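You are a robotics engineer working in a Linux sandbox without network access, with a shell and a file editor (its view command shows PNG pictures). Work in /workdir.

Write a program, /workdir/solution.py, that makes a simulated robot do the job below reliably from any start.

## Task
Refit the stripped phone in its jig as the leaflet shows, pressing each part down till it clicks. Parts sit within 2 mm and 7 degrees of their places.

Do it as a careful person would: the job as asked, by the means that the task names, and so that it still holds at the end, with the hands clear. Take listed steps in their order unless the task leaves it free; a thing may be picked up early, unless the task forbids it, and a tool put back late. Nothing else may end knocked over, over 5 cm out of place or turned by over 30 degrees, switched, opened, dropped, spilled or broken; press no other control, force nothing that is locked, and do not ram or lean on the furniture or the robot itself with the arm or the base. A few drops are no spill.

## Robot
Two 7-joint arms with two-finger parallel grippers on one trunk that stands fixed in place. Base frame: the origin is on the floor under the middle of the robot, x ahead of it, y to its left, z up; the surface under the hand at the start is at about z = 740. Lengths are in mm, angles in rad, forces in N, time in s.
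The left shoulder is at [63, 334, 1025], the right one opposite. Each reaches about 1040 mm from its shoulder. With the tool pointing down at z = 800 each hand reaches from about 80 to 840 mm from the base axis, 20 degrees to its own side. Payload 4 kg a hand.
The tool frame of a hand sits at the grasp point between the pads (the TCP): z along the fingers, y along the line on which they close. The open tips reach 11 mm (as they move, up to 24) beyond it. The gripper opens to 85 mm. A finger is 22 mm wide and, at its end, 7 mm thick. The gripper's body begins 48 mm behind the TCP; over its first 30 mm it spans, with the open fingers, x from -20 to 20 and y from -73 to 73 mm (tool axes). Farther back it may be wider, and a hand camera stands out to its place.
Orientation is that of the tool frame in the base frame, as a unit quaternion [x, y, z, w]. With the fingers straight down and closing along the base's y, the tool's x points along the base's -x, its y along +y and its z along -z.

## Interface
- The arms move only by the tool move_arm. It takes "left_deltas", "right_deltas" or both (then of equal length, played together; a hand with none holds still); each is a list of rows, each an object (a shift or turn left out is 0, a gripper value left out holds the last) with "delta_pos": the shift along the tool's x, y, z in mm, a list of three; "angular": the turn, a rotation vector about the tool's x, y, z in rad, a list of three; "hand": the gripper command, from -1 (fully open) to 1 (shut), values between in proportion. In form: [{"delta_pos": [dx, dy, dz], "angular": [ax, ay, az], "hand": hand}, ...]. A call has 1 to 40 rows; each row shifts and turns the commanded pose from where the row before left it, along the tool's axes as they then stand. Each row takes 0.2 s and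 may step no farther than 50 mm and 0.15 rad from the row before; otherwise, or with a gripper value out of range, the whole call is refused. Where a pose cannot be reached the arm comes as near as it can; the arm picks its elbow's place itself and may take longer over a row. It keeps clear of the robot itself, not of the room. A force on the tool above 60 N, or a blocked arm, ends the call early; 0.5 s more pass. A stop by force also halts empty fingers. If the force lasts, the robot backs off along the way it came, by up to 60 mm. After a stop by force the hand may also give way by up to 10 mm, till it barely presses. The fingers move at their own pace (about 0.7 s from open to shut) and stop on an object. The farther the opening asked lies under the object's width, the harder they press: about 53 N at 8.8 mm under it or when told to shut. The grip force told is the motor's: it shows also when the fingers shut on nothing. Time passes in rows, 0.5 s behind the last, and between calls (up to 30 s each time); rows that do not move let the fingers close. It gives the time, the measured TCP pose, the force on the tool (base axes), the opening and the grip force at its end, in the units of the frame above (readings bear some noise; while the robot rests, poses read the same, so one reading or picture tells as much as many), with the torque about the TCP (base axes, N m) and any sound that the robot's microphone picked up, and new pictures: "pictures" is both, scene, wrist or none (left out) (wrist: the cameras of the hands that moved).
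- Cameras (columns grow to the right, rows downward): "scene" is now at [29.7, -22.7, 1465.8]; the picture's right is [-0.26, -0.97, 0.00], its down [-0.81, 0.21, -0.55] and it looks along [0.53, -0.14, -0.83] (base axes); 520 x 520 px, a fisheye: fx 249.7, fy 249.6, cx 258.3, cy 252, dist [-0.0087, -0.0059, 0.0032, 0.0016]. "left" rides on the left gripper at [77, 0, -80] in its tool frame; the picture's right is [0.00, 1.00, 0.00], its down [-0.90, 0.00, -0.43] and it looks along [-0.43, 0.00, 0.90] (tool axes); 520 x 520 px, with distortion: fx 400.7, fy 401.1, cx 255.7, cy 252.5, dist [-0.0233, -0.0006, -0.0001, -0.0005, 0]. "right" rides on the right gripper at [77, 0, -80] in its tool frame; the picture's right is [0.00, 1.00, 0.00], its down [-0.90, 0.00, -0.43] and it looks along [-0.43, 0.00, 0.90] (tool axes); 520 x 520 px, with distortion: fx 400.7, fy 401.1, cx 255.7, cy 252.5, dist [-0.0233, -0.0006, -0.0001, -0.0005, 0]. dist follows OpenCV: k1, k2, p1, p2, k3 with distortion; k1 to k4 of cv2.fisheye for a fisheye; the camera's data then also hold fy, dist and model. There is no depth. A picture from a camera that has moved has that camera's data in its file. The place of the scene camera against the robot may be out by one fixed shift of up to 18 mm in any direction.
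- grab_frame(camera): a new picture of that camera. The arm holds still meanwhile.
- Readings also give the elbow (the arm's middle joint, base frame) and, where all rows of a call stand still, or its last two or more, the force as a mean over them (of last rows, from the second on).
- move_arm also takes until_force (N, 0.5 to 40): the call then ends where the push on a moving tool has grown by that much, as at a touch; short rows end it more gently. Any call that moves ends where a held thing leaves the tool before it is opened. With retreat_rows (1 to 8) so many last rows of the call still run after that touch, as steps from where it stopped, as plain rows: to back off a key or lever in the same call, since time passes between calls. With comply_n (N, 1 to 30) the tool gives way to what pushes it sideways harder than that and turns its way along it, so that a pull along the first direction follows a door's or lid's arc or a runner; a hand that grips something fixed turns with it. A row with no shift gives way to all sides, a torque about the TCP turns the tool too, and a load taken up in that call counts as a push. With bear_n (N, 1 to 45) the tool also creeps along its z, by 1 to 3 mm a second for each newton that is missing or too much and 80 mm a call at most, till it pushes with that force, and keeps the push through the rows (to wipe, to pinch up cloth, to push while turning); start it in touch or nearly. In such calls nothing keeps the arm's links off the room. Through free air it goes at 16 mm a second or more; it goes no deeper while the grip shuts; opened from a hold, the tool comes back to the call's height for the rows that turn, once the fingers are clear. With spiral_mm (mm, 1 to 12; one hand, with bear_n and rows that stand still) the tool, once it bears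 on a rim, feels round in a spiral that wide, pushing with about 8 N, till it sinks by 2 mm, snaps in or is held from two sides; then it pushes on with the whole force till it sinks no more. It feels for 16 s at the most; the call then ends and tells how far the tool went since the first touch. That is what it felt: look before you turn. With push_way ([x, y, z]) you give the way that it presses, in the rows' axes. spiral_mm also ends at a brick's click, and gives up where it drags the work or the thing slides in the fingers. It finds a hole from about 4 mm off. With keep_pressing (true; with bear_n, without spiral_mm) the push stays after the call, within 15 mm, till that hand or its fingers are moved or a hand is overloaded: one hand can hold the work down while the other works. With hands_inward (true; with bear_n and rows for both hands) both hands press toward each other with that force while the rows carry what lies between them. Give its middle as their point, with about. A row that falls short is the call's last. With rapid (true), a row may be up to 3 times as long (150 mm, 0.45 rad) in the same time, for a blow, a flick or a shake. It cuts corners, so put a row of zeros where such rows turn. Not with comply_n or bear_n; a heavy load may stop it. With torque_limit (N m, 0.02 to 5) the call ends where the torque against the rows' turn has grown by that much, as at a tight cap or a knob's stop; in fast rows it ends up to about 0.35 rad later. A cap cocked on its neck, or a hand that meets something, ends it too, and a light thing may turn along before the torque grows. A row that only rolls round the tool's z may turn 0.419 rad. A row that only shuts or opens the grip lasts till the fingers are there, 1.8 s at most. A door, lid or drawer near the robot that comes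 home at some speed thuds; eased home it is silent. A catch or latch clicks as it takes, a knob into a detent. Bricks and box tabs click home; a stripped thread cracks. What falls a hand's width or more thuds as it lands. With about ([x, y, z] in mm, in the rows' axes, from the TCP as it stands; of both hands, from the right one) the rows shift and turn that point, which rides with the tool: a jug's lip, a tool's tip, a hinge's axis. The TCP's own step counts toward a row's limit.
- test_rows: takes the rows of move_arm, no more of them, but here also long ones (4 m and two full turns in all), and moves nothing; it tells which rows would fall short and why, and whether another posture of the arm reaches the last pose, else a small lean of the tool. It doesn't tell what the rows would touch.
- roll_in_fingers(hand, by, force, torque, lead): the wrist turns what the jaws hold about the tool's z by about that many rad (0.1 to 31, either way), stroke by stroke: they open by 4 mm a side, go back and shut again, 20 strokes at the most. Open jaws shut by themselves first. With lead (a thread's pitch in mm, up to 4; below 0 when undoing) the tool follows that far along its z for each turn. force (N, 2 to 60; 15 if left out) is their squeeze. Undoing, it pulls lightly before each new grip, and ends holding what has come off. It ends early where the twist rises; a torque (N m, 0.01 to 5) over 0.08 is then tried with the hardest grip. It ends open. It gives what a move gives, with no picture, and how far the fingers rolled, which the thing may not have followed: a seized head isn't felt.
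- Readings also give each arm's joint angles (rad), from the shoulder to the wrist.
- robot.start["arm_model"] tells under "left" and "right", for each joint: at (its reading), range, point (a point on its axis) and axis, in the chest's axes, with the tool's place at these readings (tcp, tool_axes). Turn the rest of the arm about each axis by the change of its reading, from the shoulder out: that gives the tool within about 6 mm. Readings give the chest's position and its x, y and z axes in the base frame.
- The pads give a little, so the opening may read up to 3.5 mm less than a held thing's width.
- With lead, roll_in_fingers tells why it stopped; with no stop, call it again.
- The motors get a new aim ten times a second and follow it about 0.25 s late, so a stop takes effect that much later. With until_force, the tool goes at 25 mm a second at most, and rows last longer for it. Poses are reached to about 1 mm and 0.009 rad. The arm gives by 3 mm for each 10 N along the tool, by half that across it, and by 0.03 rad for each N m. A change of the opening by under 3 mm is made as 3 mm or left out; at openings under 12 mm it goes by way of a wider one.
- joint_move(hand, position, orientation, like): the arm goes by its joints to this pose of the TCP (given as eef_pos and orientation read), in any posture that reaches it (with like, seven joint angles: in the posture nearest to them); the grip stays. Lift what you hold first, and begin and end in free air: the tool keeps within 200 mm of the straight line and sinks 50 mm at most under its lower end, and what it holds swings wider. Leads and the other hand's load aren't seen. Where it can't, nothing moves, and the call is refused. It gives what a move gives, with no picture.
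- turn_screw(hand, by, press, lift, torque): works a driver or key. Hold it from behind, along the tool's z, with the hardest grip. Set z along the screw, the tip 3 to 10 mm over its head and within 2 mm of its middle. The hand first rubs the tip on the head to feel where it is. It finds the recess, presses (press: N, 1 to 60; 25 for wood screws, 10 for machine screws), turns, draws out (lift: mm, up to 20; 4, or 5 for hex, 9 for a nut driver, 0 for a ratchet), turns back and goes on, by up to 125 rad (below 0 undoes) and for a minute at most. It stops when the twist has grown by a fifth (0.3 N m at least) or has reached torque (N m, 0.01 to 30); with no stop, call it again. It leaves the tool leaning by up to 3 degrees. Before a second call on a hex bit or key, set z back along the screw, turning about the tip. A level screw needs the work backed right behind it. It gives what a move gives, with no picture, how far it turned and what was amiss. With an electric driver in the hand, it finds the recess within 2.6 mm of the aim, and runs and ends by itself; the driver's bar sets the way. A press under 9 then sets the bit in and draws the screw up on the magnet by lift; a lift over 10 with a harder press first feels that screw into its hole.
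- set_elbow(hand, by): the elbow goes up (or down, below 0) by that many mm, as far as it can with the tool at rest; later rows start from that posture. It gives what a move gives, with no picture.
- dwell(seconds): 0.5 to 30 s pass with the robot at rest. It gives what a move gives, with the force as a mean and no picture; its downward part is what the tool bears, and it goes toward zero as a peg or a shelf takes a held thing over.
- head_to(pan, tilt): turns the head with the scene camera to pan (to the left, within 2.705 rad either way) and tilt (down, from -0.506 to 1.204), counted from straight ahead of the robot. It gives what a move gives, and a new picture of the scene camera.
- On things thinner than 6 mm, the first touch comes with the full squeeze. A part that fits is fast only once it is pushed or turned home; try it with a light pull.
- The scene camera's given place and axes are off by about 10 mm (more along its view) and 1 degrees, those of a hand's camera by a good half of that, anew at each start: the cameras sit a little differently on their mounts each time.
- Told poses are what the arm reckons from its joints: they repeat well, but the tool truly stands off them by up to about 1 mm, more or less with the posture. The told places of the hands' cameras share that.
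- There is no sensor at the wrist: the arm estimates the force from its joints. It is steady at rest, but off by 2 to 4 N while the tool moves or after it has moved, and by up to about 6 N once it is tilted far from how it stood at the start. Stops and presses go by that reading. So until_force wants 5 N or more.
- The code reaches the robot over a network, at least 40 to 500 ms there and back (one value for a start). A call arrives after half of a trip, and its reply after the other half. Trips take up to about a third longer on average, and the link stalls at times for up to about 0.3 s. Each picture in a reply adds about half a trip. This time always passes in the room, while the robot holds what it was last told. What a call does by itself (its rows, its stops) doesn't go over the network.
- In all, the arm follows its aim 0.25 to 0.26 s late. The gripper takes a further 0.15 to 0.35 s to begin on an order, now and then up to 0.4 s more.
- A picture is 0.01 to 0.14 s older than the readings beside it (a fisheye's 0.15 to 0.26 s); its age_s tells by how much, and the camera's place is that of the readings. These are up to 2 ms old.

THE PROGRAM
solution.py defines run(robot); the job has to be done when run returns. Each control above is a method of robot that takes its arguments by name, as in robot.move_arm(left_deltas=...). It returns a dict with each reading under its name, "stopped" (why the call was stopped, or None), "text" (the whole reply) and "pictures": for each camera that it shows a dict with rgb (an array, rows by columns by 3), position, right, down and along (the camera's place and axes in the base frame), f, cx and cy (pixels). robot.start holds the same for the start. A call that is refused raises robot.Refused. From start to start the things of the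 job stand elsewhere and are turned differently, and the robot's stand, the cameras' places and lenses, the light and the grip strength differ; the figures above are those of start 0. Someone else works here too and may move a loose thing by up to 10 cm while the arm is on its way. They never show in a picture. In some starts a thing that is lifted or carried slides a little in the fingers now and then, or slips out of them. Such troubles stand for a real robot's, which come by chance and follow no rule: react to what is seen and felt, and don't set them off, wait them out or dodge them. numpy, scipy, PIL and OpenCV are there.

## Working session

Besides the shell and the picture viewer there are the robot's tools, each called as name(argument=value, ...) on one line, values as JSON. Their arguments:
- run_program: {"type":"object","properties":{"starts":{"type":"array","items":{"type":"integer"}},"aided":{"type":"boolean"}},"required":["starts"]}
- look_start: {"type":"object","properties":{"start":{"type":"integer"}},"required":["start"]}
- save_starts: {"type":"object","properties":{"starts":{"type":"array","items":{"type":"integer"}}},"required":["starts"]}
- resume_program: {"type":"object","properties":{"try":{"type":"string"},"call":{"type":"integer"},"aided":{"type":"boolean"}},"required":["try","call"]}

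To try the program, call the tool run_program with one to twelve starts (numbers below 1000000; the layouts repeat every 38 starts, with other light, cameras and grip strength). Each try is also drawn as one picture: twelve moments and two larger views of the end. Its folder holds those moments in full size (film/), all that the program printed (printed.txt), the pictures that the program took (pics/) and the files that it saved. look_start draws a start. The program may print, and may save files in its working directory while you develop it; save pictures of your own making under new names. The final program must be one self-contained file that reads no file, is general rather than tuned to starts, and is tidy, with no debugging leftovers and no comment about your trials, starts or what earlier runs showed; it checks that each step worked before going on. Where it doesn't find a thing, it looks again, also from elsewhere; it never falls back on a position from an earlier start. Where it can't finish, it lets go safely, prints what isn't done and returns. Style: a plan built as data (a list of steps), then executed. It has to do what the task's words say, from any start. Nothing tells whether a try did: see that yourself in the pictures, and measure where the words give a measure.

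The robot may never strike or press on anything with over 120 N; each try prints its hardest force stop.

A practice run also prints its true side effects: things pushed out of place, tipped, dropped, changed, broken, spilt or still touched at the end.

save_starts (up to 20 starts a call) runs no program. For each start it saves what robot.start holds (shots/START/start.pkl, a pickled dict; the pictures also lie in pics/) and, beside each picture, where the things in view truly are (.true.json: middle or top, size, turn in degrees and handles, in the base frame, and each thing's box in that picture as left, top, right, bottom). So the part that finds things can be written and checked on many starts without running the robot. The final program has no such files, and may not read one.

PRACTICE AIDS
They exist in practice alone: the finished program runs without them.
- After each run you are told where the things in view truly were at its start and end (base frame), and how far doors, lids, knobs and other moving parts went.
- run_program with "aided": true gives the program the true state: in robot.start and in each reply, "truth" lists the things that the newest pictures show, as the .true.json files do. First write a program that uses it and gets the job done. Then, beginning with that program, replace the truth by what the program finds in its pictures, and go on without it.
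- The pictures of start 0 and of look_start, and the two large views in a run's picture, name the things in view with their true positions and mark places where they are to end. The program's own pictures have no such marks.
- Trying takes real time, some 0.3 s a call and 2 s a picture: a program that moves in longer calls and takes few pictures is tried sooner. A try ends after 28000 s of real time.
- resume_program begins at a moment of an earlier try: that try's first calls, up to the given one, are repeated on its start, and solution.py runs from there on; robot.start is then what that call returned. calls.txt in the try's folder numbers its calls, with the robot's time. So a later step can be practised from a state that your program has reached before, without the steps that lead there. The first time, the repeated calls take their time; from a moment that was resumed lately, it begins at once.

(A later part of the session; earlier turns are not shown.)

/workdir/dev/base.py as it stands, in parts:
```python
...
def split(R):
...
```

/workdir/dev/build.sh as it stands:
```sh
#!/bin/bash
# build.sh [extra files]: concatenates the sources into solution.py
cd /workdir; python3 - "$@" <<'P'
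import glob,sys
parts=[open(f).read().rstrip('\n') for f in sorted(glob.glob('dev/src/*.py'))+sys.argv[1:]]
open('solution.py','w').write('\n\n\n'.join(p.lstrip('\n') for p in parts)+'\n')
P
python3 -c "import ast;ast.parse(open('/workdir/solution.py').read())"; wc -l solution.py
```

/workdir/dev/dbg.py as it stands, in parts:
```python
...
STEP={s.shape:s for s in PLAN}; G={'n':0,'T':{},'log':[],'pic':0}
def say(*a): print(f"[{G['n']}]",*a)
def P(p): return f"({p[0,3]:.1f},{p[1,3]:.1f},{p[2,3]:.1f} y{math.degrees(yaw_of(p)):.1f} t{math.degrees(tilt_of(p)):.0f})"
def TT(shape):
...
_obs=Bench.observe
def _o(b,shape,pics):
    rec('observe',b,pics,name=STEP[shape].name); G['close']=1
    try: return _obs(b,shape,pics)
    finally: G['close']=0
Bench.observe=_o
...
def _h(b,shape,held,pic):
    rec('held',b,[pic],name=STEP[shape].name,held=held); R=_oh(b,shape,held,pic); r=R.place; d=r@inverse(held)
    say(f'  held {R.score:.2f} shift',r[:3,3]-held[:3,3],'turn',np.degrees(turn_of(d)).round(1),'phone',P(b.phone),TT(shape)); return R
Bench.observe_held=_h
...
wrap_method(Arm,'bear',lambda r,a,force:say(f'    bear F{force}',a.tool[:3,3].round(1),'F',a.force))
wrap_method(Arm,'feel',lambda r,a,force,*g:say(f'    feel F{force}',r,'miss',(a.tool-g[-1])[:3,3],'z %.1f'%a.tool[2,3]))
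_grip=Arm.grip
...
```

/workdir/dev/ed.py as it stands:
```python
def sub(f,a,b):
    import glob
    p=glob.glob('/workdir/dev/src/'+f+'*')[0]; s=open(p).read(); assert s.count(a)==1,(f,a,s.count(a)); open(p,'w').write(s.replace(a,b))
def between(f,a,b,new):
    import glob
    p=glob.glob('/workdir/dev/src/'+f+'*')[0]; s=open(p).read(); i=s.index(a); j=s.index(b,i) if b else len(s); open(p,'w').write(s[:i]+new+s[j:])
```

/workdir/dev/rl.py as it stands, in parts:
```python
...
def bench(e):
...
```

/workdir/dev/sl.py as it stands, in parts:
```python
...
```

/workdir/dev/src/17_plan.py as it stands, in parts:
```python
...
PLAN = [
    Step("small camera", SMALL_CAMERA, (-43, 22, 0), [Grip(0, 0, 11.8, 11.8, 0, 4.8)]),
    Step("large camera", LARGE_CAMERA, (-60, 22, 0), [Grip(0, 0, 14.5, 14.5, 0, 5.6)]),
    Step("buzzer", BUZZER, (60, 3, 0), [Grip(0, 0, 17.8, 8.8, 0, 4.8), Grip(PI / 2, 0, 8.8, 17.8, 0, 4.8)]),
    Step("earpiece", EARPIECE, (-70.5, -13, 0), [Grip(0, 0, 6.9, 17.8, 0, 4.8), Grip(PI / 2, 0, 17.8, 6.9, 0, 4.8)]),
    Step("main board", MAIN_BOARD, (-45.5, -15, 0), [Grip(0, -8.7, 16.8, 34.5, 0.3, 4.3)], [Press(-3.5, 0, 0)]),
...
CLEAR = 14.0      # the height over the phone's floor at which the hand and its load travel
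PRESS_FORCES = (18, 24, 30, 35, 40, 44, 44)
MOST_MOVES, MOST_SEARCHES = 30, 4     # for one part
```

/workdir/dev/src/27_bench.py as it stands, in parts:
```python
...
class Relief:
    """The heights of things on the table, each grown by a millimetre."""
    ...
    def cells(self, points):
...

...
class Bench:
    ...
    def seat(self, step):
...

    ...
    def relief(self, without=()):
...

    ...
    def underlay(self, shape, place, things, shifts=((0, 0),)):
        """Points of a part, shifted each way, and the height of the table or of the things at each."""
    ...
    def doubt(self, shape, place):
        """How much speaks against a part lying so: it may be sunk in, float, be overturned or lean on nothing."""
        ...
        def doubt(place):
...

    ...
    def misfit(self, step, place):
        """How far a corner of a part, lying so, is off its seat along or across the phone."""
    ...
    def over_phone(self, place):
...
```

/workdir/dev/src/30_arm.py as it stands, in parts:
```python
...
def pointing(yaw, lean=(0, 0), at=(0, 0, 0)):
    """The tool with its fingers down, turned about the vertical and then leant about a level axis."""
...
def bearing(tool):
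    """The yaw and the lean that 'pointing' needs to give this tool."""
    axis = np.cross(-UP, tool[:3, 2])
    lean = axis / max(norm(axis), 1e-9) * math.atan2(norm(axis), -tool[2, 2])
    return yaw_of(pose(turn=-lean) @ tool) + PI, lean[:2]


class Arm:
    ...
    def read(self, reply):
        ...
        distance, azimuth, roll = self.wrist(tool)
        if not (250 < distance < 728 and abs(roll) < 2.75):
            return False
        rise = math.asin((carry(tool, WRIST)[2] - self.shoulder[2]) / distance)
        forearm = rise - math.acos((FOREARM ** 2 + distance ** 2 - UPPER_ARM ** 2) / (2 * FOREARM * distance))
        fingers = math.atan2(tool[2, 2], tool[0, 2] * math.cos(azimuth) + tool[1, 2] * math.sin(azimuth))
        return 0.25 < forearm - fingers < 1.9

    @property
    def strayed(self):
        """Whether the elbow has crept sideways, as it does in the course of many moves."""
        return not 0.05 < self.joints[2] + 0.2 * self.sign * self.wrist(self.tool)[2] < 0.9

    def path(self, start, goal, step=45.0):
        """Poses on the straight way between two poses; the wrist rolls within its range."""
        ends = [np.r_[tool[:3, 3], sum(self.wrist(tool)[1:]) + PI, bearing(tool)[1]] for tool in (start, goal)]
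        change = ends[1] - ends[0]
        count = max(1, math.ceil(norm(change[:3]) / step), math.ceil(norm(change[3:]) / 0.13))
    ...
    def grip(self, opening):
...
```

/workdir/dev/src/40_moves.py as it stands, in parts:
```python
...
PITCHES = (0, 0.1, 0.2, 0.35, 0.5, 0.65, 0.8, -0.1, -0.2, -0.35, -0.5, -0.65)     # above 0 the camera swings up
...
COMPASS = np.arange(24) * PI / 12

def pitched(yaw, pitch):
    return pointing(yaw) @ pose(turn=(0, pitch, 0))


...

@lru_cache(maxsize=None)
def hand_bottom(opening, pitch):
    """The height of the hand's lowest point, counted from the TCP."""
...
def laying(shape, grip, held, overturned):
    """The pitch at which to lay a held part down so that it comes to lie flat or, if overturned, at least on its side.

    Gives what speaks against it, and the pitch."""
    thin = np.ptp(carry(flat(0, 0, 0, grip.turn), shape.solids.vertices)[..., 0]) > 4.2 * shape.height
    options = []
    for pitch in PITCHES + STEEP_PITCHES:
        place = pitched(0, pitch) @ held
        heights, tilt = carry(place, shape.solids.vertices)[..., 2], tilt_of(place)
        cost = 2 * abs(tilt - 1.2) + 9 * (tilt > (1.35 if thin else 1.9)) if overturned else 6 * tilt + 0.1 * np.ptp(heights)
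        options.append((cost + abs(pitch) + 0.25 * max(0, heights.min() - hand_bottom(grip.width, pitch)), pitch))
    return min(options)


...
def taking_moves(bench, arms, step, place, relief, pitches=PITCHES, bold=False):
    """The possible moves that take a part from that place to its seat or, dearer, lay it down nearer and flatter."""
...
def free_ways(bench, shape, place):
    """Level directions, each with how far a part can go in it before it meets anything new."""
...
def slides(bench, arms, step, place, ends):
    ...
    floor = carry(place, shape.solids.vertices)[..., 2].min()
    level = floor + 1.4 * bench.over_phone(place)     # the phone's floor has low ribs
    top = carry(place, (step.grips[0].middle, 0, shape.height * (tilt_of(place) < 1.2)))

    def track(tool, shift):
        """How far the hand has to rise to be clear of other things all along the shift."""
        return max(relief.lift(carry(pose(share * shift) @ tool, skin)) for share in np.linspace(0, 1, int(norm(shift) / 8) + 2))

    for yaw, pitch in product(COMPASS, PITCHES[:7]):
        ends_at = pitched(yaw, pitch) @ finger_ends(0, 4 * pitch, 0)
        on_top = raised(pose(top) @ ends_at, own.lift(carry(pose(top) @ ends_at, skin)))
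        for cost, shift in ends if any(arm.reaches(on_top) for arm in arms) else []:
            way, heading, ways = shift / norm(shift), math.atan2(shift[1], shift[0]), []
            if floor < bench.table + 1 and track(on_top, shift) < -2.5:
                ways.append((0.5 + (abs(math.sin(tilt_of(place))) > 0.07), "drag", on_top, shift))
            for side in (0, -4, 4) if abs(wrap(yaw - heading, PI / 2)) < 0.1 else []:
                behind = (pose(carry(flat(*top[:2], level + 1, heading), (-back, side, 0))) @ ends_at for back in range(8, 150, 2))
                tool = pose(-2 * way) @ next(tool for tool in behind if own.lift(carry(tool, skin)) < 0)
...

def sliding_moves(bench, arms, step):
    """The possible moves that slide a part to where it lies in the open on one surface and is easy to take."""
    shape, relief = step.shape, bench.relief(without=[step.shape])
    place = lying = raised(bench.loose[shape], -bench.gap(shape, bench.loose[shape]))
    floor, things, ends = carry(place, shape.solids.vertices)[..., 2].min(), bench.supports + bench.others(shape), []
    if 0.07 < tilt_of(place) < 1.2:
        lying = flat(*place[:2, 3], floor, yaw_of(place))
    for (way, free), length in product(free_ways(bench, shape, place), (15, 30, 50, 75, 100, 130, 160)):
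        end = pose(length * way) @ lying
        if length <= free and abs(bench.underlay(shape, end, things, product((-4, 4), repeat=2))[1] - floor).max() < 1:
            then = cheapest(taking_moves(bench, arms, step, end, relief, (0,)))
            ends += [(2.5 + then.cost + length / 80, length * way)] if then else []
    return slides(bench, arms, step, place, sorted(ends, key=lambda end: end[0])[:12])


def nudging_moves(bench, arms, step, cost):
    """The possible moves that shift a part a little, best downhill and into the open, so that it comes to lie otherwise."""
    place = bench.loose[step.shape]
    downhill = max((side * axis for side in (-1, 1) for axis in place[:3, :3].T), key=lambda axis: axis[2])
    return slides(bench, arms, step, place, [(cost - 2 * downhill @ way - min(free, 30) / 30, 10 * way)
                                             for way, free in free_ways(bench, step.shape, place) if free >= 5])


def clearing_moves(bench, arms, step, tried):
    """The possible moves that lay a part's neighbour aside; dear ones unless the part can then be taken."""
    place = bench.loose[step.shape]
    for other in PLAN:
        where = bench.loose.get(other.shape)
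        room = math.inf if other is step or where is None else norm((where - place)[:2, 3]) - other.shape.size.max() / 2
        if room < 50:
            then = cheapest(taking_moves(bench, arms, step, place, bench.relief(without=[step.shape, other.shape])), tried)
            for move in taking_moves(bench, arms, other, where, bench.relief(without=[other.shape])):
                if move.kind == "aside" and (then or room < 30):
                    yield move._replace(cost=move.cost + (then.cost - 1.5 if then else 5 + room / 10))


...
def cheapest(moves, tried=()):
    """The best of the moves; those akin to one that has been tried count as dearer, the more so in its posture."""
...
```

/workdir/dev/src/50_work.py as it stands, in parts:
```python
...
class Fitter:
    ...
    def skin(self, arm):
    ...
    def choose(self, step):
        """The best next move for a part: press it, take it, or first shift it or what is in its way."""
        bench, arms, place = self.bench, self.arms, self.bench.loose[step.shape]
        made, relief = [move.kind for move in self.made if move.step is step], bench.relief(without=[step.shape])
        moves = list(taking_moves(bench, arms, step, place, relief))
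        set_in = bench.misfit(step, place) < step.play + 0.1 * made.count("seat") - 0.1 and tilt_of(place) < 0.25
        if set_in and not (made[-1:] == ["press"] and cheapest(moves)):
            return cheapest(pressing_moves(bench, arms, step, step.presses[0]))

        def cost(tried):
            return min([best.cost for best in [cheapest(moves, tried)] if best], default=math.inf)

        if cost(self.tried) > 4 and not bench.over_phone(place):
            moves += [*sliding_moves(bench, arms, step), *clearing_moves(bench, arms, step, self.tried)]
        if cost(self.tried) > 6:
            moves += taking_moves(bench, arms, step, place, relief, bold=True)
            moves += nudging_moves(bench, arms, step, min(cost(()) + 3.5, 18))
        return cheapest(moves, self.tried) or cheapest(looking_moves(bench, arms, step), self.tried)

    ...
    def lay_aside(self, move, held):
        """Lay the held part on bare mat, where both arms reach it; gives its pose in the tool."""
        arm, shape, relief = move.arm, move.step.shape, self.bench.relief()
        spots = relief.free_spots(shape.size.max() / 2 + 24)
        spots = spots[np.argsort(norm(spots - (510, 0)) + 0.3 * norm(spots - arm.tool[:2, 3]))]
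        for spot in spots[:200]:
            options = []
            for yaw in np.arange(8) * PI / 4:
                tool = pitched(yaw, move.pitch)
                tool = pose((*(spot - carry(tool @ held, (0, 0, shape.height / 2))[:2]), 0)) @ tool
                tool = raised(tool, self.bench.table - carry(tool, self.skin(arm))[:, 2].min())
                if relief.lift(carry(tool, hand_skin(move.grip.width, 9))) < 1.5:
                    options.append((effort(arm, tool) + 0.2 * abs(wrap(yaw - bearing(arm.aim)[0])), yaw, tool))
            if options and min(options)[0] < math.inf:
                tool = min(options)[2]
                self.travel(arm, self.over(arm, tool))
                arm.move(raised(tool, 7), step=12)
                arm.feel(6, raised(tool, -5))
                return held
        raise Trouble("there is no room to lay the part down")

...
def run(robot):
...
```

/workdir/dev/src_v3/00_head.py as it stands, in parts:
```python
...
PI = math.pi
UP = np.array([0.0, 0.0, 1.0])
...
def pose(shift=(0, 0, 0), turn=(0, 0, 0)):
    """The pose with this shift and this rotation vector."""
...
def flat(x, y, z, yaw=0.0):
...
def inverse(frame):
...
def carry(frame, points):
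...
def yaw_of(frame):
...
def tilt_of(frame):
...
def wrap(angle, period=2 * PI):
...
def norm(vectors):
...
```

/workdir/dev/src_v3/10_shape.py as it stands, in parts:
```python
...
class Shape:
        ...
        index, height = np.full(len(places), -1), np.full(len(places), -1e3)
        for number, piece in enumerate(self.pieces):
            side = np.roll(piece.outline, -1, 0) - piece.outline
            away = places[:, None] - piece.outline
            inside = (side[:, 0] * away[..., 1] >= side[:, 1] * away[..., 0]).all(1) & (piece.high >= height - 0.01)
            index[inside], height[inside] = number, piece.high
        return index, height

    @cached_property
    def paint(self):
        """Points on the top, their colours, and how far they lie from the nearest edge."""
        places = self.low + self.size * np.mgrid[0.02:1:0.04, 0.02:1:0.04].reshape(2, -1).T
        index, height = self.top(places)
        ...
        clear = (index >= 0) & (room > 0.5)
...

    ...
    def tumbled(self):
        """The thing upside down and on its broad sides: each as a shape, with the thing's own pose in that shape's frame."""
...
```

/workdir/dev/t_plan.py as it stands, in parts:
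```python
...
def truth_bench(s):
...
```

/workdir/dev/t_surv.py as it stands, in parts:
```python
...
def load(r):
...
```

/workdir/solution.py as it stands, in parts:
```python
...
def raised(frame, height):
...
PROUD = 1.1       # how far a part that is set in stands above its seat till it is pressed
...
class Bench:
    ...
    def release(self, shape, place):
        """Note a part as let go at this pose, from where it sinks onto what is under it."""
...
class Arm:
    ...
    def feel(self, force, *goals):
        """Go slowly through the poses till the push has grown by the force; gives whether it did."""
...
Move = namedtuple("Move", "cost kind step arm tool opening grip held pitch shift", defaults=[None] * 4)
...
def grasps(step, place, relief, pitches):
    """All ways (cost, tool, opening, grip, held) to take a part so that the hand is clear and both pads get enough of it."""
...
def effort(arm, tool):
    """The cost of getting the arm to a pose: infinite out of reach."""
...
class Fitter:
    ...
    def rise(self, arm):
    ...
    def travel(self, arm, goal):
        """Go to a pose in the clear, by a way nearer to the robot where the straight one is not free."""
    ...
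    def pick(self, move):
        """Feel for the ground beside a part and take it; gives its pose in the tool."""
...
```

```bash
cd /workdir; cat > dev/t_rest.py <<'E'
# planner coverage on random resting poses: t_rest.py FIRST COUNT
exec(open('/workdir/dev/t_plan.py').read().split("def work(s)")[0])
from scipy.optimize import minimize
def resting(b,shape,xy,yaw,over):
    own=np.eye(4) if over is None else shape.tumbled[over][1]
    pts=carry(flat(0,0,0,yaw)@own,shape.solids.skin(1.5)); c=carry(flat(0,0,0,yaw)@own,(0,0,shape.height/2)); 
    r=b.relief(without=[shape]); H=cv2.erode(r.heights,cv2.getStructuringElement(cv2.MORPH_ELLIPSE,(5,5)))
    def z(t):
        p=carry(pose((*xy,0),(*t,0)),pts-c); k=r.cells(p); return (H[k[:,0],k[:,1]]-p[:,2]).max()
    best=min((minimize(lambda t:z(t)+50*max(0,norm(t)-.9),[0,0],method='Nelder-Mead',options=dict(initial_simplex=np.array([[0,0],[.1*a,0],[0,.1*d]]),xatol=.005,fatol=.02)) for a,d in ((1,1),(-1,-1),(1,-1),(-1,1))),key=lambda r:r.fun)
    t=best.x if best.fun<z([0,0])-.15 else np.zeros(2)
    return pose((*xy,z(t)),(*t,0))@pose(-c)@flat(0,0,0,yaw)@own
def case(n):
    g=np.random.default_rng(n); s=int(g.integers(38)); b,T=truth_bench(s); f=Fitter(FakeRobot); f.bench=b; k=int(g.integers(11)); st=PLAN[k]
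    for o in PLAN[:k]: del b.loose[o.shape]; b.fitted.append(o)
    where=('home','seat','jig')[n%3]
    xy=b.loose[st.shape][:2,3]+g.normal(0,8,2) if where=='home' else b.seat(st)[:2,3]+g.normal(0,7,2) if where=='seat' else b.phone[:2,3]+g.uniform(-1,1,2)*(70,125)
    u=g.random(); over=None if u<.7 else 0 if u<.9 else int(g.integers(len(st.shape.tumbled)))
    yaw=g.uniform(-PI,PI) if where!='seat' else -PI/2+g.normal(0,.3)
    b.loose[st.shape]=resting(b,st.shape,xy,yaw,over); return f,st,s,where
def work(n):
    f,st,s,where=case(n); b=f.bench; p=b.loose[st.shape]; t0=time.time(); m=f.choose(st)
    rel=carry(inverse(b.phone),p[:3,3])
    d=f"{n} L{s} {st.name} {where} ({rel[0]:.0f},{rel[1]:.0f},{rel[2]:.0f}) t{math.degrees(tilt_of(p)):.0f} doubt{b.doubt(st.shape,p):.1f} {time.time()-t0:.0f}s: "
    if m is None: return 'none',99,d+'NONE'
    return m.kind,m.cost,d+f"{m.step.name if m.step is not st else ''} {m.kind} {m.cost:.1f} lean {norm(bearing(m.tool)[1]):.2f} "+(f'w{m.grip.width} p{m.opening-m.grip.width:.0f} lay{m.pitch} ->t{math.degrees(tilt_of(pitched(0,m.pitch)@m.held)):.0f}' if m.grip else '' if m.shift is None else str(m.shift[:2].round()))
if __name__=='__main__':
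    from multiprocessing import Pool
    import collections
    cv2.setNumThreads(1); C=collections.Counter()
    ns=range(int(sys.argv[1]),int(sys.argv[1])+int(sys.argv[2])) if len(sys.argv)==3 else [int(a) for a in sys.argv[1:]]
    for k,c,l in Pool(2).imap(work,ns):
        C[k]+=1
        if k in ('none','look') or c>float(os.environ.get('C',11)): print(l,flush=True)
    print(C)
E
time OMP_NUM_THREADS=1 timeout 560 python3 dev/t_rest.py 0 90
```

```text
8 L27 earpiece jig (45,68,-15) t180 doubt0.1 14s:  aside 11.9 lean 0.00 w6.9 p9 lay1.25 ->t108
9 L16 ribbon home (294,2,-6) t174 doubt0.1 7s:  aside 13.5 lean 0.50 w11.8 p6 lay1.25 ->t74
14 L5 ribbon jig (-51,-19,9) t179 doubt1.0 5s:  aside 14.6 lean 0.65 w11.8 p6 lay1.25 ->t72
19 L22 main board seat (-49,-8,2) t8 doubt0.0 3s:  aside 11.3 lean 0.00 w34.5 p6 lay0.1 ->t2
35 L3 earpiece jig (-109,-6,-9) t171 doubt1.0 7s:  aside 11.5 lean 0.15 w6.9 p9 lay1.25 ->t108
37 L6 charging board seat (69,-22,5) t168 doubt0.1 2s:  aside 14.9 lean 0.80 w25.4 p6 lay-0.8 ->t77
43 L19 charging board seat (64,-14,5) t174 doubt0.1 1s:  push 17.7 lean 0.00 [ 0. 14.]
44 L25 large camera jig (26,-36,10) t99 doubt0.1 8s:  aside 11.9 lean 0.38 w14.5 p9 lay1.0 ->t22
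53 L28 small camera jig (41,28,6) t93 doubt0.1 7s:  aside 11.3 lean 0.00 w11.8 p9 lay1.0 ->t36
55 L36 ribbon seat (12,-39,-1) t19 doubt0.0 2s:  aside 14.1 lean 0.16 w11.8 p3 lay-0.1 ->t0
56 L13 charging board jig (-120,-68,-16) t172 doubt0.1 10s:  push 17.6 lean 0.00 [-14.   0.]
61 L16 main board seat (-42,-13,4) t180 doubt0.1 1s:  push 19.2 lean 0.20 [  7. -12.]
73 L31 camera clamp seat (-50,30,14) t90 doubt0.1 3s:  aside 14.4 lean 0.00 w47.2 p9 lay-0.8 ->t44
78 L27 main board home (-268,-130,-11) t180 doubt0.1 8s:  aside 16.9 lean 0.00 w34.5 p9 lay-0.8 ->t134
82 L27 plug guard seat (-44,-11,10) t105 doubt0.1 3s:  aside 12.7 lean 0.65 w18.5 p9 lay1.0 ->t11
Counter({'aside': 43, 'seat': 41, 'push': 6})
real	3m10.265s
user	6m13.373s
sys	0m2.188s
```

```bash
cd /workdir; cat > /tmp/v.py <<'E'
exec(open('/workdir/dev/t_rest.py').read().split("if __name__")[0])
b,T=truth_bench(3); f=Fitter(FakeRobot); f.bench=b
for st in PLAN:
    o=''
    for over in range(len(st.shape.tumbled)):
        b.loose={st.shape:resting(b,st.shape,np.array([510.,0]),0.7,over)}; p=b.loose[st.shape]; t0=time.time(); m=f.choose(st)
        o+=f" | t{math.degrees(tilt_of(p)):.0f} {m.kind} {m.cost:.1f} "+(f'ln{norm(bearing(m.tool)[1]):.2f} w{m.grip.width} lay{m.pitch} ->{math.degrees(tilt_of(pitched(0,m.pitch)@m.held)):.0f}' if m.grip else '')
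    print(st.name,o)
E
time python3 /tmp/v.py
```

```text
Still running in the background as job /tmp/bash_jobs.1000/582bb427ce41 (pid 32256).
```

```bash
cat /tmp/bash_jobs.1000/582bb427ce41/stdout; kill -- -$(cat /tmp/bash_jobs.1000/582bb427ce41/pid); cd /workdir; cat > /tmp/v.py <<'E'
exec(open('/workdir/dev/t_rest.py').read().split("if __name__")[0])
b,T=truth_bench(3); f=Fitter(FakeRobot); f.bench=b
st=PLAN[2]; b.loose={st.shape:resting(b,st.shape,np.array([510.,0]),0.7,0)}
import cProfile,pstats
cProfile.run('f.choose(st)','/tmp/prof'); pstats.Stats('/tmp/prof').sort_stats('cumtime').print_stats(16)
E
OMP_NUM_THREADS=1 timeout 200 python3 /tmp/v.py | grep -v "^$" | cut -c1-130 | tail -19
```

```text
   Ordered by: cumulative time
   List reduced from 230 to 16 due to restriction <16>
   ncalls  tottime  percall  cumtime  percall filename:lineno(function)
        1    0.000    0.000   66.820   66.820 {built-in method builtins.exec}
        1    0.004    0.004   66.820   66.820 <string>:1(<module>)
        1    0.007    0.007   66.816   66.816 /workdir/dev/src/50_work.py:146(choose)
    45343    0.378    0.000   54.334    0.001 /workdir/dev/src/40_moves.py:85(taking_moves)
        1    0.003    0.003   46.564   46.564 /workdir/dev/src/40_moves.py:146(sliding_moves)
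586263/294087    0.208    0.000   46.190    0.000 {built-in method builtins.sorted}
      161    0.011    0.000   46.114    0.286 /workdir/dev/src/40_moves.py:213(cheapest)
    60940    0.028    0.000   46.071    0.001 /workdir/dev/src/40_moves.py:216(<genexpr>)
    22592    1.464    0.000   32.311    0.001 /workdir/dev/src/40_moves.py:58(laying)
   384085    8.468    0.000   16.332    0.000 /workdir/dev/src/10_shape.py:32(vertices)
    78664    0.168    0.000   15.252    0.000 /workdir/dev/src/40_moves.py:72(effort)
   195365    0.384    0.000   13.692    0.000 /workdir/dev/src/30_arm.py:42(wrist)
   195365    1.178    0.000   11.710    0.000 /workdir/dev/src/30_arm.py:16(bearing)
    16742    0.140    0.000   11.655    0.001 /workdir/dev/src/40_moves.py:115(slides)
  1641882    2.625    0.000   11.492    0.000 /workdir/dev/src/00_head.py:25(pose)
   376600    0.596    0.000   10.730    0.000 /workdir/dev/src/40_moves.py:13(pitched)
```

```bash
cd /workdir; cat > /tmp/e.py <<'E'
exec(open('/workdir/dev/ed.py').read())
sub('10','''    @property
    def vertices''','''    @cached_property
    def vertices''')
sub('40','def pitched(yaw, pitch):','@lru_cache(maxsize=None)\ndef pitched(yaw, pitch):')
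sub('30','''    axis = np.cross(-UP, tool[:3, 2])
    lean = axis / max(norm(axis), 1e-9) * math.atan2(norm(axis), -tool[2, 2])
    return yaw_of(pose(turn=-lean) @ tool) + PI, lean[:2]''','''    slant = max(math.hypot(*tool[:2, 2]), 1e-9)
    lean = np.array([tool[1, 2], -tool[0, 2]]) * math.atan2(slant, -tool[2, 2]) / slant
    return math.atan2(tool[1, 0] + tool[0, 1], tool[0, 0] - tool[1, 1]) + PI, lean''')
sub('40','''def sliding_moves(bench, arms, step):
    """The possible moves that slide a part to where it lies in the open on one surface and is easy to take."""''','''def sliding_moves(bench, arms, step, limit):
    """The possible moves, cheaper than the limit, that slide a part into the open, where it is easy to take."""''')
sub('40','''    for (way, free), length in product(free_ways(bench, shape, place), (15, 30, 50, 75, 100, 130, 160)):
        end = pose(length * way) @ lying
        if length <= free and abs(bench.underlay(shape, end, things, product((-4, 4), repeat=2))[1] - floor).max() < 1:
            then = cheapest(taking_moves(bench, arms, step, end, relief, (0,)))
            ends += [(2.5 + then.cost + length / 80, length * way)] if then else []
''','''    ideal = cost_of(taking_moves(bench, arms, step, pose((*(STAGE - place[:2, 3]), 0)) @ lying, Relief([], floor), (0,)))
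    for way, free in free_ways(bench, shape, place) if ideal + 3 < limit else []:
        for length in (length for length in (15, 30, 50, 75, 100, 130, 160) if length <= free):
            end = pose(length * way) @ lying
            if abs(bench.underlay(shape, end, things, product((-4, 4), repeat=2))[1] - floor).max() < 1:
                cost = cost_of(taking_moves(bench, arms, step, end, relief, (0,)))
                ends += [(2.5 + cost + length / 80, length * way)] * (cost + 3 < limit)
                if cost < ideal + 0.5:
                    break
''')
sub('40','''            then = cheapest(taking_moves(bench, arms, step, place, bench.relief(without=[step.shape, other.shape])), tried)
            for move in taking_moves(bench, arms, other, where, bench.relief(without=[other.shape])):
                if move.kind == "aside" and (then or room < 30):
                    yield move._replace(cost=move.cost + (then.cost - 1.5 if then else 5 + room / 10))''','''            then = cost_of(taking_moves(bench, arms, step, place, bench.relief(without=[step.shape, other.shape])), tried)
            extra = then - 1.5 if then < math.inf or room > 30 else 5 + room / 10
            for move in taking_moves(bench, arms, other, where, bench.relief(without=[other.shape])):
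                if move.kind == "aside":
                    yield move._replace(cost=move.cost + extra)''')
open('/workdir/dev/src/40_moves.py','a').write('''

def cost_of(moves, tried=()):
    best = cheapest(moves, tried)
    return best.cost if best else math.inf
''')
between('50','''
        def cost(tried):''','        return cheapest(moves, self.tried) or','''        if cost_of(moves, self.tried) > 4 and not bench.over_phone(place):
            moves += [*sliding_moves(bench, arms, step, cost_of(moves, self.tried)), *clearing_moves(bench, arms, step, self.tried)]
        if cost_of(moves, self.tried) > 6:
            moves += taking_moves(bench, arms, step, place, relief, bold=True)
            moves += nudging_moves(bench, arms, step, min(cost_of(moves) + 3.5, 18))
''')
sub('17','PRESS_FORCES =','STAGE = np.array([510.0, 0.0])     # parts are laid down as near to this place as may be: both arms reach it well\nPRESS_FORCES =')
sub('50','norm(spots - (510, 0))','norm(spots - STAGE)')
sub('40','''    for yaw, pitch in product(COMPASS, PITCHES[:7]):
        ends_at''','''    for yaw, pitch in product(COMPASS, PITCHES[:7]) if ends else []:
        ends_at''')
E
python3 /tmp/e.py; cat > /tmp/v2.py <<'E'
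exec(open('/workdir/dev/lib.py').read())
for y,l in ((0.3,(0.2,-.5)),(-2.5,(1.1,.4)),(3,(0,0))): print(wrap(bearing(pointing(y,l))[0]),bearing(pointing(y,l))[1])
E
python3 /tmp/v2.py; OMP_NUM_THREADS=1 timeout 200 python3 /tmp/v.py | grep -v "^$" | cut -c1-130 | tail -16 | head -9;  cat > /tmp/v.py <<'E'
exec(open('/workdir/dev/t_rest.py').read().split("if __name__")[0])
b,T=truth_bench(3); f=Fitter(FakeRobot); f.bench=b
for st in PLAN:
    o=''; t0=time.time()
    for over in range(len(st.shape.tumbled)):
        b.loose={st.shape:resting(b,st.shape,np.array([510.,0]),0.7,over)}; p=b.loose[st.shape]; m=f.choose(st)
        o+=f" | t{math.degrees(tilt_of(p)):.0f} {m.kind} {m.cost:.1f} "+(f'ln{norm(bearing(m.tool)[1]):.2f} w{m.grip.width} lay{m.pitch} ->{math.degrees(tilt_of(pitched(0,m.pitch)@m.held)):.0f}' if m.grip else '')
    print(st.name,'%.0fs'%(time.time()-t0),o,flush=True)
E
OMP_NUM_THREADS=1 timeout 350 python3 /tmp/v.py
```

```text
0.2999999999999998 [ 0.2 -0.5]
-2.5 [1.1 0.4]
3.0 [ 0. -0.]
        1    0.000    0.000    8.476    8.476 {built-in method builtins.exec}
        1    0.003    0.003    8.475    8.475 <string>:1(<module>)
        1    0.006    0.006    8.472    8.472 /workdir/dev/src/50_work.py:146(choose)
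    11162    0.095    0.000    4.815    0.000 /workdir/dev/src/40_moves.py:116(slides)
     6803    0.050    0.000    3.322    0.000 /workdir/dev/src/40_moves.py:86(taking_moves)
    42990    0.666    0.000    1.938    0.000 /workdir/dev/src/27_bench.py:18(lift)
    29120    0.054    0.000    1.574    0.000 /workdir/dev/src/40_moves.py:73(effort)
    17960    0.090    0.000    1.541    0.000 /workdir/dev/src/40_moves.py:81(detour)
   218811    0.040    0.000    1.373    0.000 {built-in method builtins.max}
small camera 19s  | t180 aside 11.8 ln0.00 w11.8 lay1.25 ->108 | t90 aside 10.8 ln0.10 w11.8 lay1.0 ->27 | t90 aside 10.8 ln0.10 w11.8 lay1.0 ->27
large camera 13s  | t180 aside 10.7 ln0.35 w14.5 lay1.0 ->103 | t90 aside 10.1 ln0.50 w14.5 lay1.0 ->4 | t90 aside 10.1 ln0.50 w14.5 lay1.0 ->4
buzzer 15s  | t180 aside 10.8 ln0.00 w8.8 lay1.25 ->108 | t90 aside 10.7 ln0.10 w17.8 lay1.0 ->27 | t90 aside 9.8 ln0.50 w8.8 lay1.0 ->4
earpiece 15s  | t180 aside 11.4 ln0.00 w6.9 lay1.25 ->108 | t90 aside 10.4 ln0.50 w6.9 lay1.0 ->4 | t90 aside 10.9 ln0.00 w17.8 lay1.0 ->33
main board 7s  | t148 aside 6.6 ln0.00 w34.5 lay1.25 ->76
camera clamp 10s  | t180 aside 12.1 ln0.65 w17.4 lay1.25 ->71 | t90 aside 12.7 ln0.00 w47.2 lay1.0 ->33
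speaker 10s  | t180 aside 9.3 ln0.00 w19.8 lay1.25 ->108 | t90 aside 9.8 ln0.50 w23.8 lay1.0 ->4
charging board 4s  | t172 aside 16.4 ln0.00 w25.4 lay1.0 ->115
battery 7s  | t180 aside 11.3 ln0.65 w53.6 lay1.25 ->71
ribbon 10s  | t180 aside 14.5 ln0.65 w11.8 lay1.25 ->71 | t90 push 17.6 
plug guard 20s  | t161 aside 7.4 ln0.20 w11 lay1.0 ->108 | t90 aside 9.8 ln0.50 w11 lay1.0 ->4 | t90 aside 10.7 ln0.10 w18.5 lay1.0 ->27
```

```bash
cd /workdir; cat > /tmp/e.py <<'E'
exec(open('/workdir/dev/ed.py').read())
sub('40','''    thin = np.ptp(carry(flat(0, 0, 0, grip.turn), shape.solids.vertices)[..., 0]) > 4.2 * shape.height
    options = []''','''    falls_back = PI / 2 + math.atan2(shape.height, shape.size[int(grip.turn != 0)]) - 0.2
    options = []''')
sub('40','9 * (tilt > (1.35 if thin else 1.9))','14 * (tilt > falls_back)')
sub('40','''[(cost - 2 * downhill @ way - min(free, 30) / 30, 10 * way)''','''[(cost + 1 - downhill @ way - min(free, 30) / 60, 10 * way)''')
sub('50','''            moves += nudging_moves(bench, arms, step, min(cost_of(moves) + 3.5, 18))
''','''        limit = min(cost_of(moves) + 2, 24)
        if cost_of(moves, self.tried) > limit:
            moves += nudging_moves(bench, arms, step, limit)
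''')
E
python3 /tmp/e.py; OMP_NUM_THREADS=1 timeout 350 python3 /tmp/v.py &  cat > dev/x_drop.py <<'E'
# experiment: drop, flip or misplace some parts on purpose, to practise the recovery
import random
def _plan(robot):
    g=random.Random(int(robot.start['pictures']['scene']['rgb'].sum())); names=[s.name for s in PLAN]; g.shuffle(names)
    return g,dict(zip(names,['drop','drop','flip','off']))
_transfer=Fitter.transfer
def _t(f,move):
    mode=G['modes'].pop(move.step.name,None) if move.kind=='seat' else None
    if not mode: return _transfer(f,move)
    g,arm,b,st=G['g'],move.arm,f.bench,move.step; say('TRICK',mode,st.name)
    if mode=='flip':
        place=b.loose[st.shape]; r=b.relief(without=[st.shape])
        o=[(c+effort(arm,t),Move(0,'aside',st,arm,t,op,gr,h,1.25)) for bold in (False,True) for c,t,op,gr,h in grasps(st,place,r,(-0.65,),bold) if gr.length>5]
        o=[x for x in o if x[0]<99]
        if o: return _transfer(f,min(o,key=lambda x:x[0])[1])
    held=f.pick(move); f.heard=len(f.sounds); del b.loose[st.shape]; f.rise(arm)
    goal=raised(b.seat(st),PROUD)@inverse(held)
    if mode=='off':
        a=g.uniform(-PI,PI); goal=pose((2.5*math.cos(a),2.5*math.sin(a),0))@goal
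        f.travel(arm,f.over(arm,goal)); arm.feel(6,raised(goal,-5))
    else:
        back=(arm.aim-goal)[:3,3]*(1,1,0); d=g.choice([g.uniform(0,25),g.uniform(25,90),g.uniform(25,90),norm(back)-g.uniform(0,10)])
        f.travel(arm,f.over(arm,pose(back/norm(back)*min(d,norm(back)))@(goal if d<100 else flat(*goal[:3,3])@flat(*-arm.aim[:3,3])@arm.aim)))
    arm.grip(move.grip.width+5); b.release(st.shape,arm.tool@held); f.load=f.load[:0]; f.rise(arm); f.made.append(move)
Fitter.transfer=_t
_fit=Fitter.fit
def _f(f,step):
    try: _fit(f,step)
    except Unfinished as e:
        print('GAVE UP',e)
        if step.name in ('main board','charging board') or f.bench.over_phone(f.bench.loose.get(step.shape,np.eye(4))): raise
Fitter.fit=_f
MOST_MOVES=14
_run2=run
def run(robot):
    G['g'],G['modes']=_plan(robot); print(G['modes']); _run2(robot)
E
python3 - <<'E'
s=open('/workdir/dev/dbg.py').read()
s=s.replace("lambda r,a,force,*g:say","lambda r,a,force,*g,**k:say")
s=s.replace("""'phone',P(b.phone),TT(shape)); return R""","""'phone',P(b.phone),TT(shape),'misfit %.2f'%b.misfit(STEP[shape],G['F'].active.tool@r)); return R""")
s=s.replace("""    try: return _obs(b,shape,pics)
    finally: G['close']=0""","""    was=dict(b.stands)
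    try: return _obs(b,shape,pics)
    finally:
        G['close']=0
        for k in was:
            if norm((was[k]-b.stands[k])[:2,3])>3: say('  board moved',(b.stands[k]-was[k])[:2,3].round(1))""")
open('/workdir/dev/dbg.py','w').write(s)
E
wait; dev/build.sh dev/dbg.py dev/x_drop.py; python3 -m pyflakes solution.py 2>/dev/null | head
```

```text
small camera 8s  | t180 aside 12.3 ln0.35 w11.8 lay1.0 ->103 | t90 aside 10.8 ln0.10 w11.8 lay1.0 ->27 | t90 aside 10.8 ln0.10 w11.8 lay1.0 ->27
large camera 4s  | t180 aside 11.3 ln0.80 w14.5 lay-0.65 ->97 | t90 aside 10.1 ln0.50 w14.5 lay1.0 ->4 | t90 aside 10.1 ln0.50 w14.5 lay1.0 ->4
buzzer 6s  | t180 aside 12.4 ln0.35 w17.8 lay1.0 ->103 | t90 aside 10.7 ln0.10 w17.8 lay1.0 ->27 | t90 aside 9.8 ln0.50 w8.8 lay1.0 ->4
earpiece 6s  | t180 aside 11.6 ln0.20 w17.8 lay1.0 ->111 | t90 aside 10.4 ln0.50 w6.9 lay1.0 ->4 | t90 aside 10.9 ln0.00 w17.8 lay1.0 ->33
main board 1s  | t148 aside 6.6 ln0.00 w34.5 lay1.25 ->76
camera clamp 2s  | t180 aside 10.8 ln0.50 w17.4 lay1.25 ->80 | t90 aside 12.7 ln0.00 w47.2 lay1.0 ->33
speaker 3s  | t180 aside 10.6 ln0.50 w23.8 lay1.0 ->94 | t90 aside 9.8 ln0.50 w23.8 lay1.0 ->4
charging board 0s  | t172 aside 12.4 ln0.35 w25.4 lay1.25 ->80
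battery 1s  | t180 aside 10.9 ln0.50 w53.6 lay1.25 ->80
ribbon 7s  | t180 aside 14.2 ln0.50 w11.8 lay1.25 ->80 | t90 push 25.1 
plug guard 9s  | t161 aside 8.1 ln0.40 w11 lay1.0 ->88 | t90 aside 9.8 ln0.50 w11 lay1.0 ->4 | t90 aside 10.7 ln0.10 w18.5 lay1.0 ->27
1886 solution.py
```

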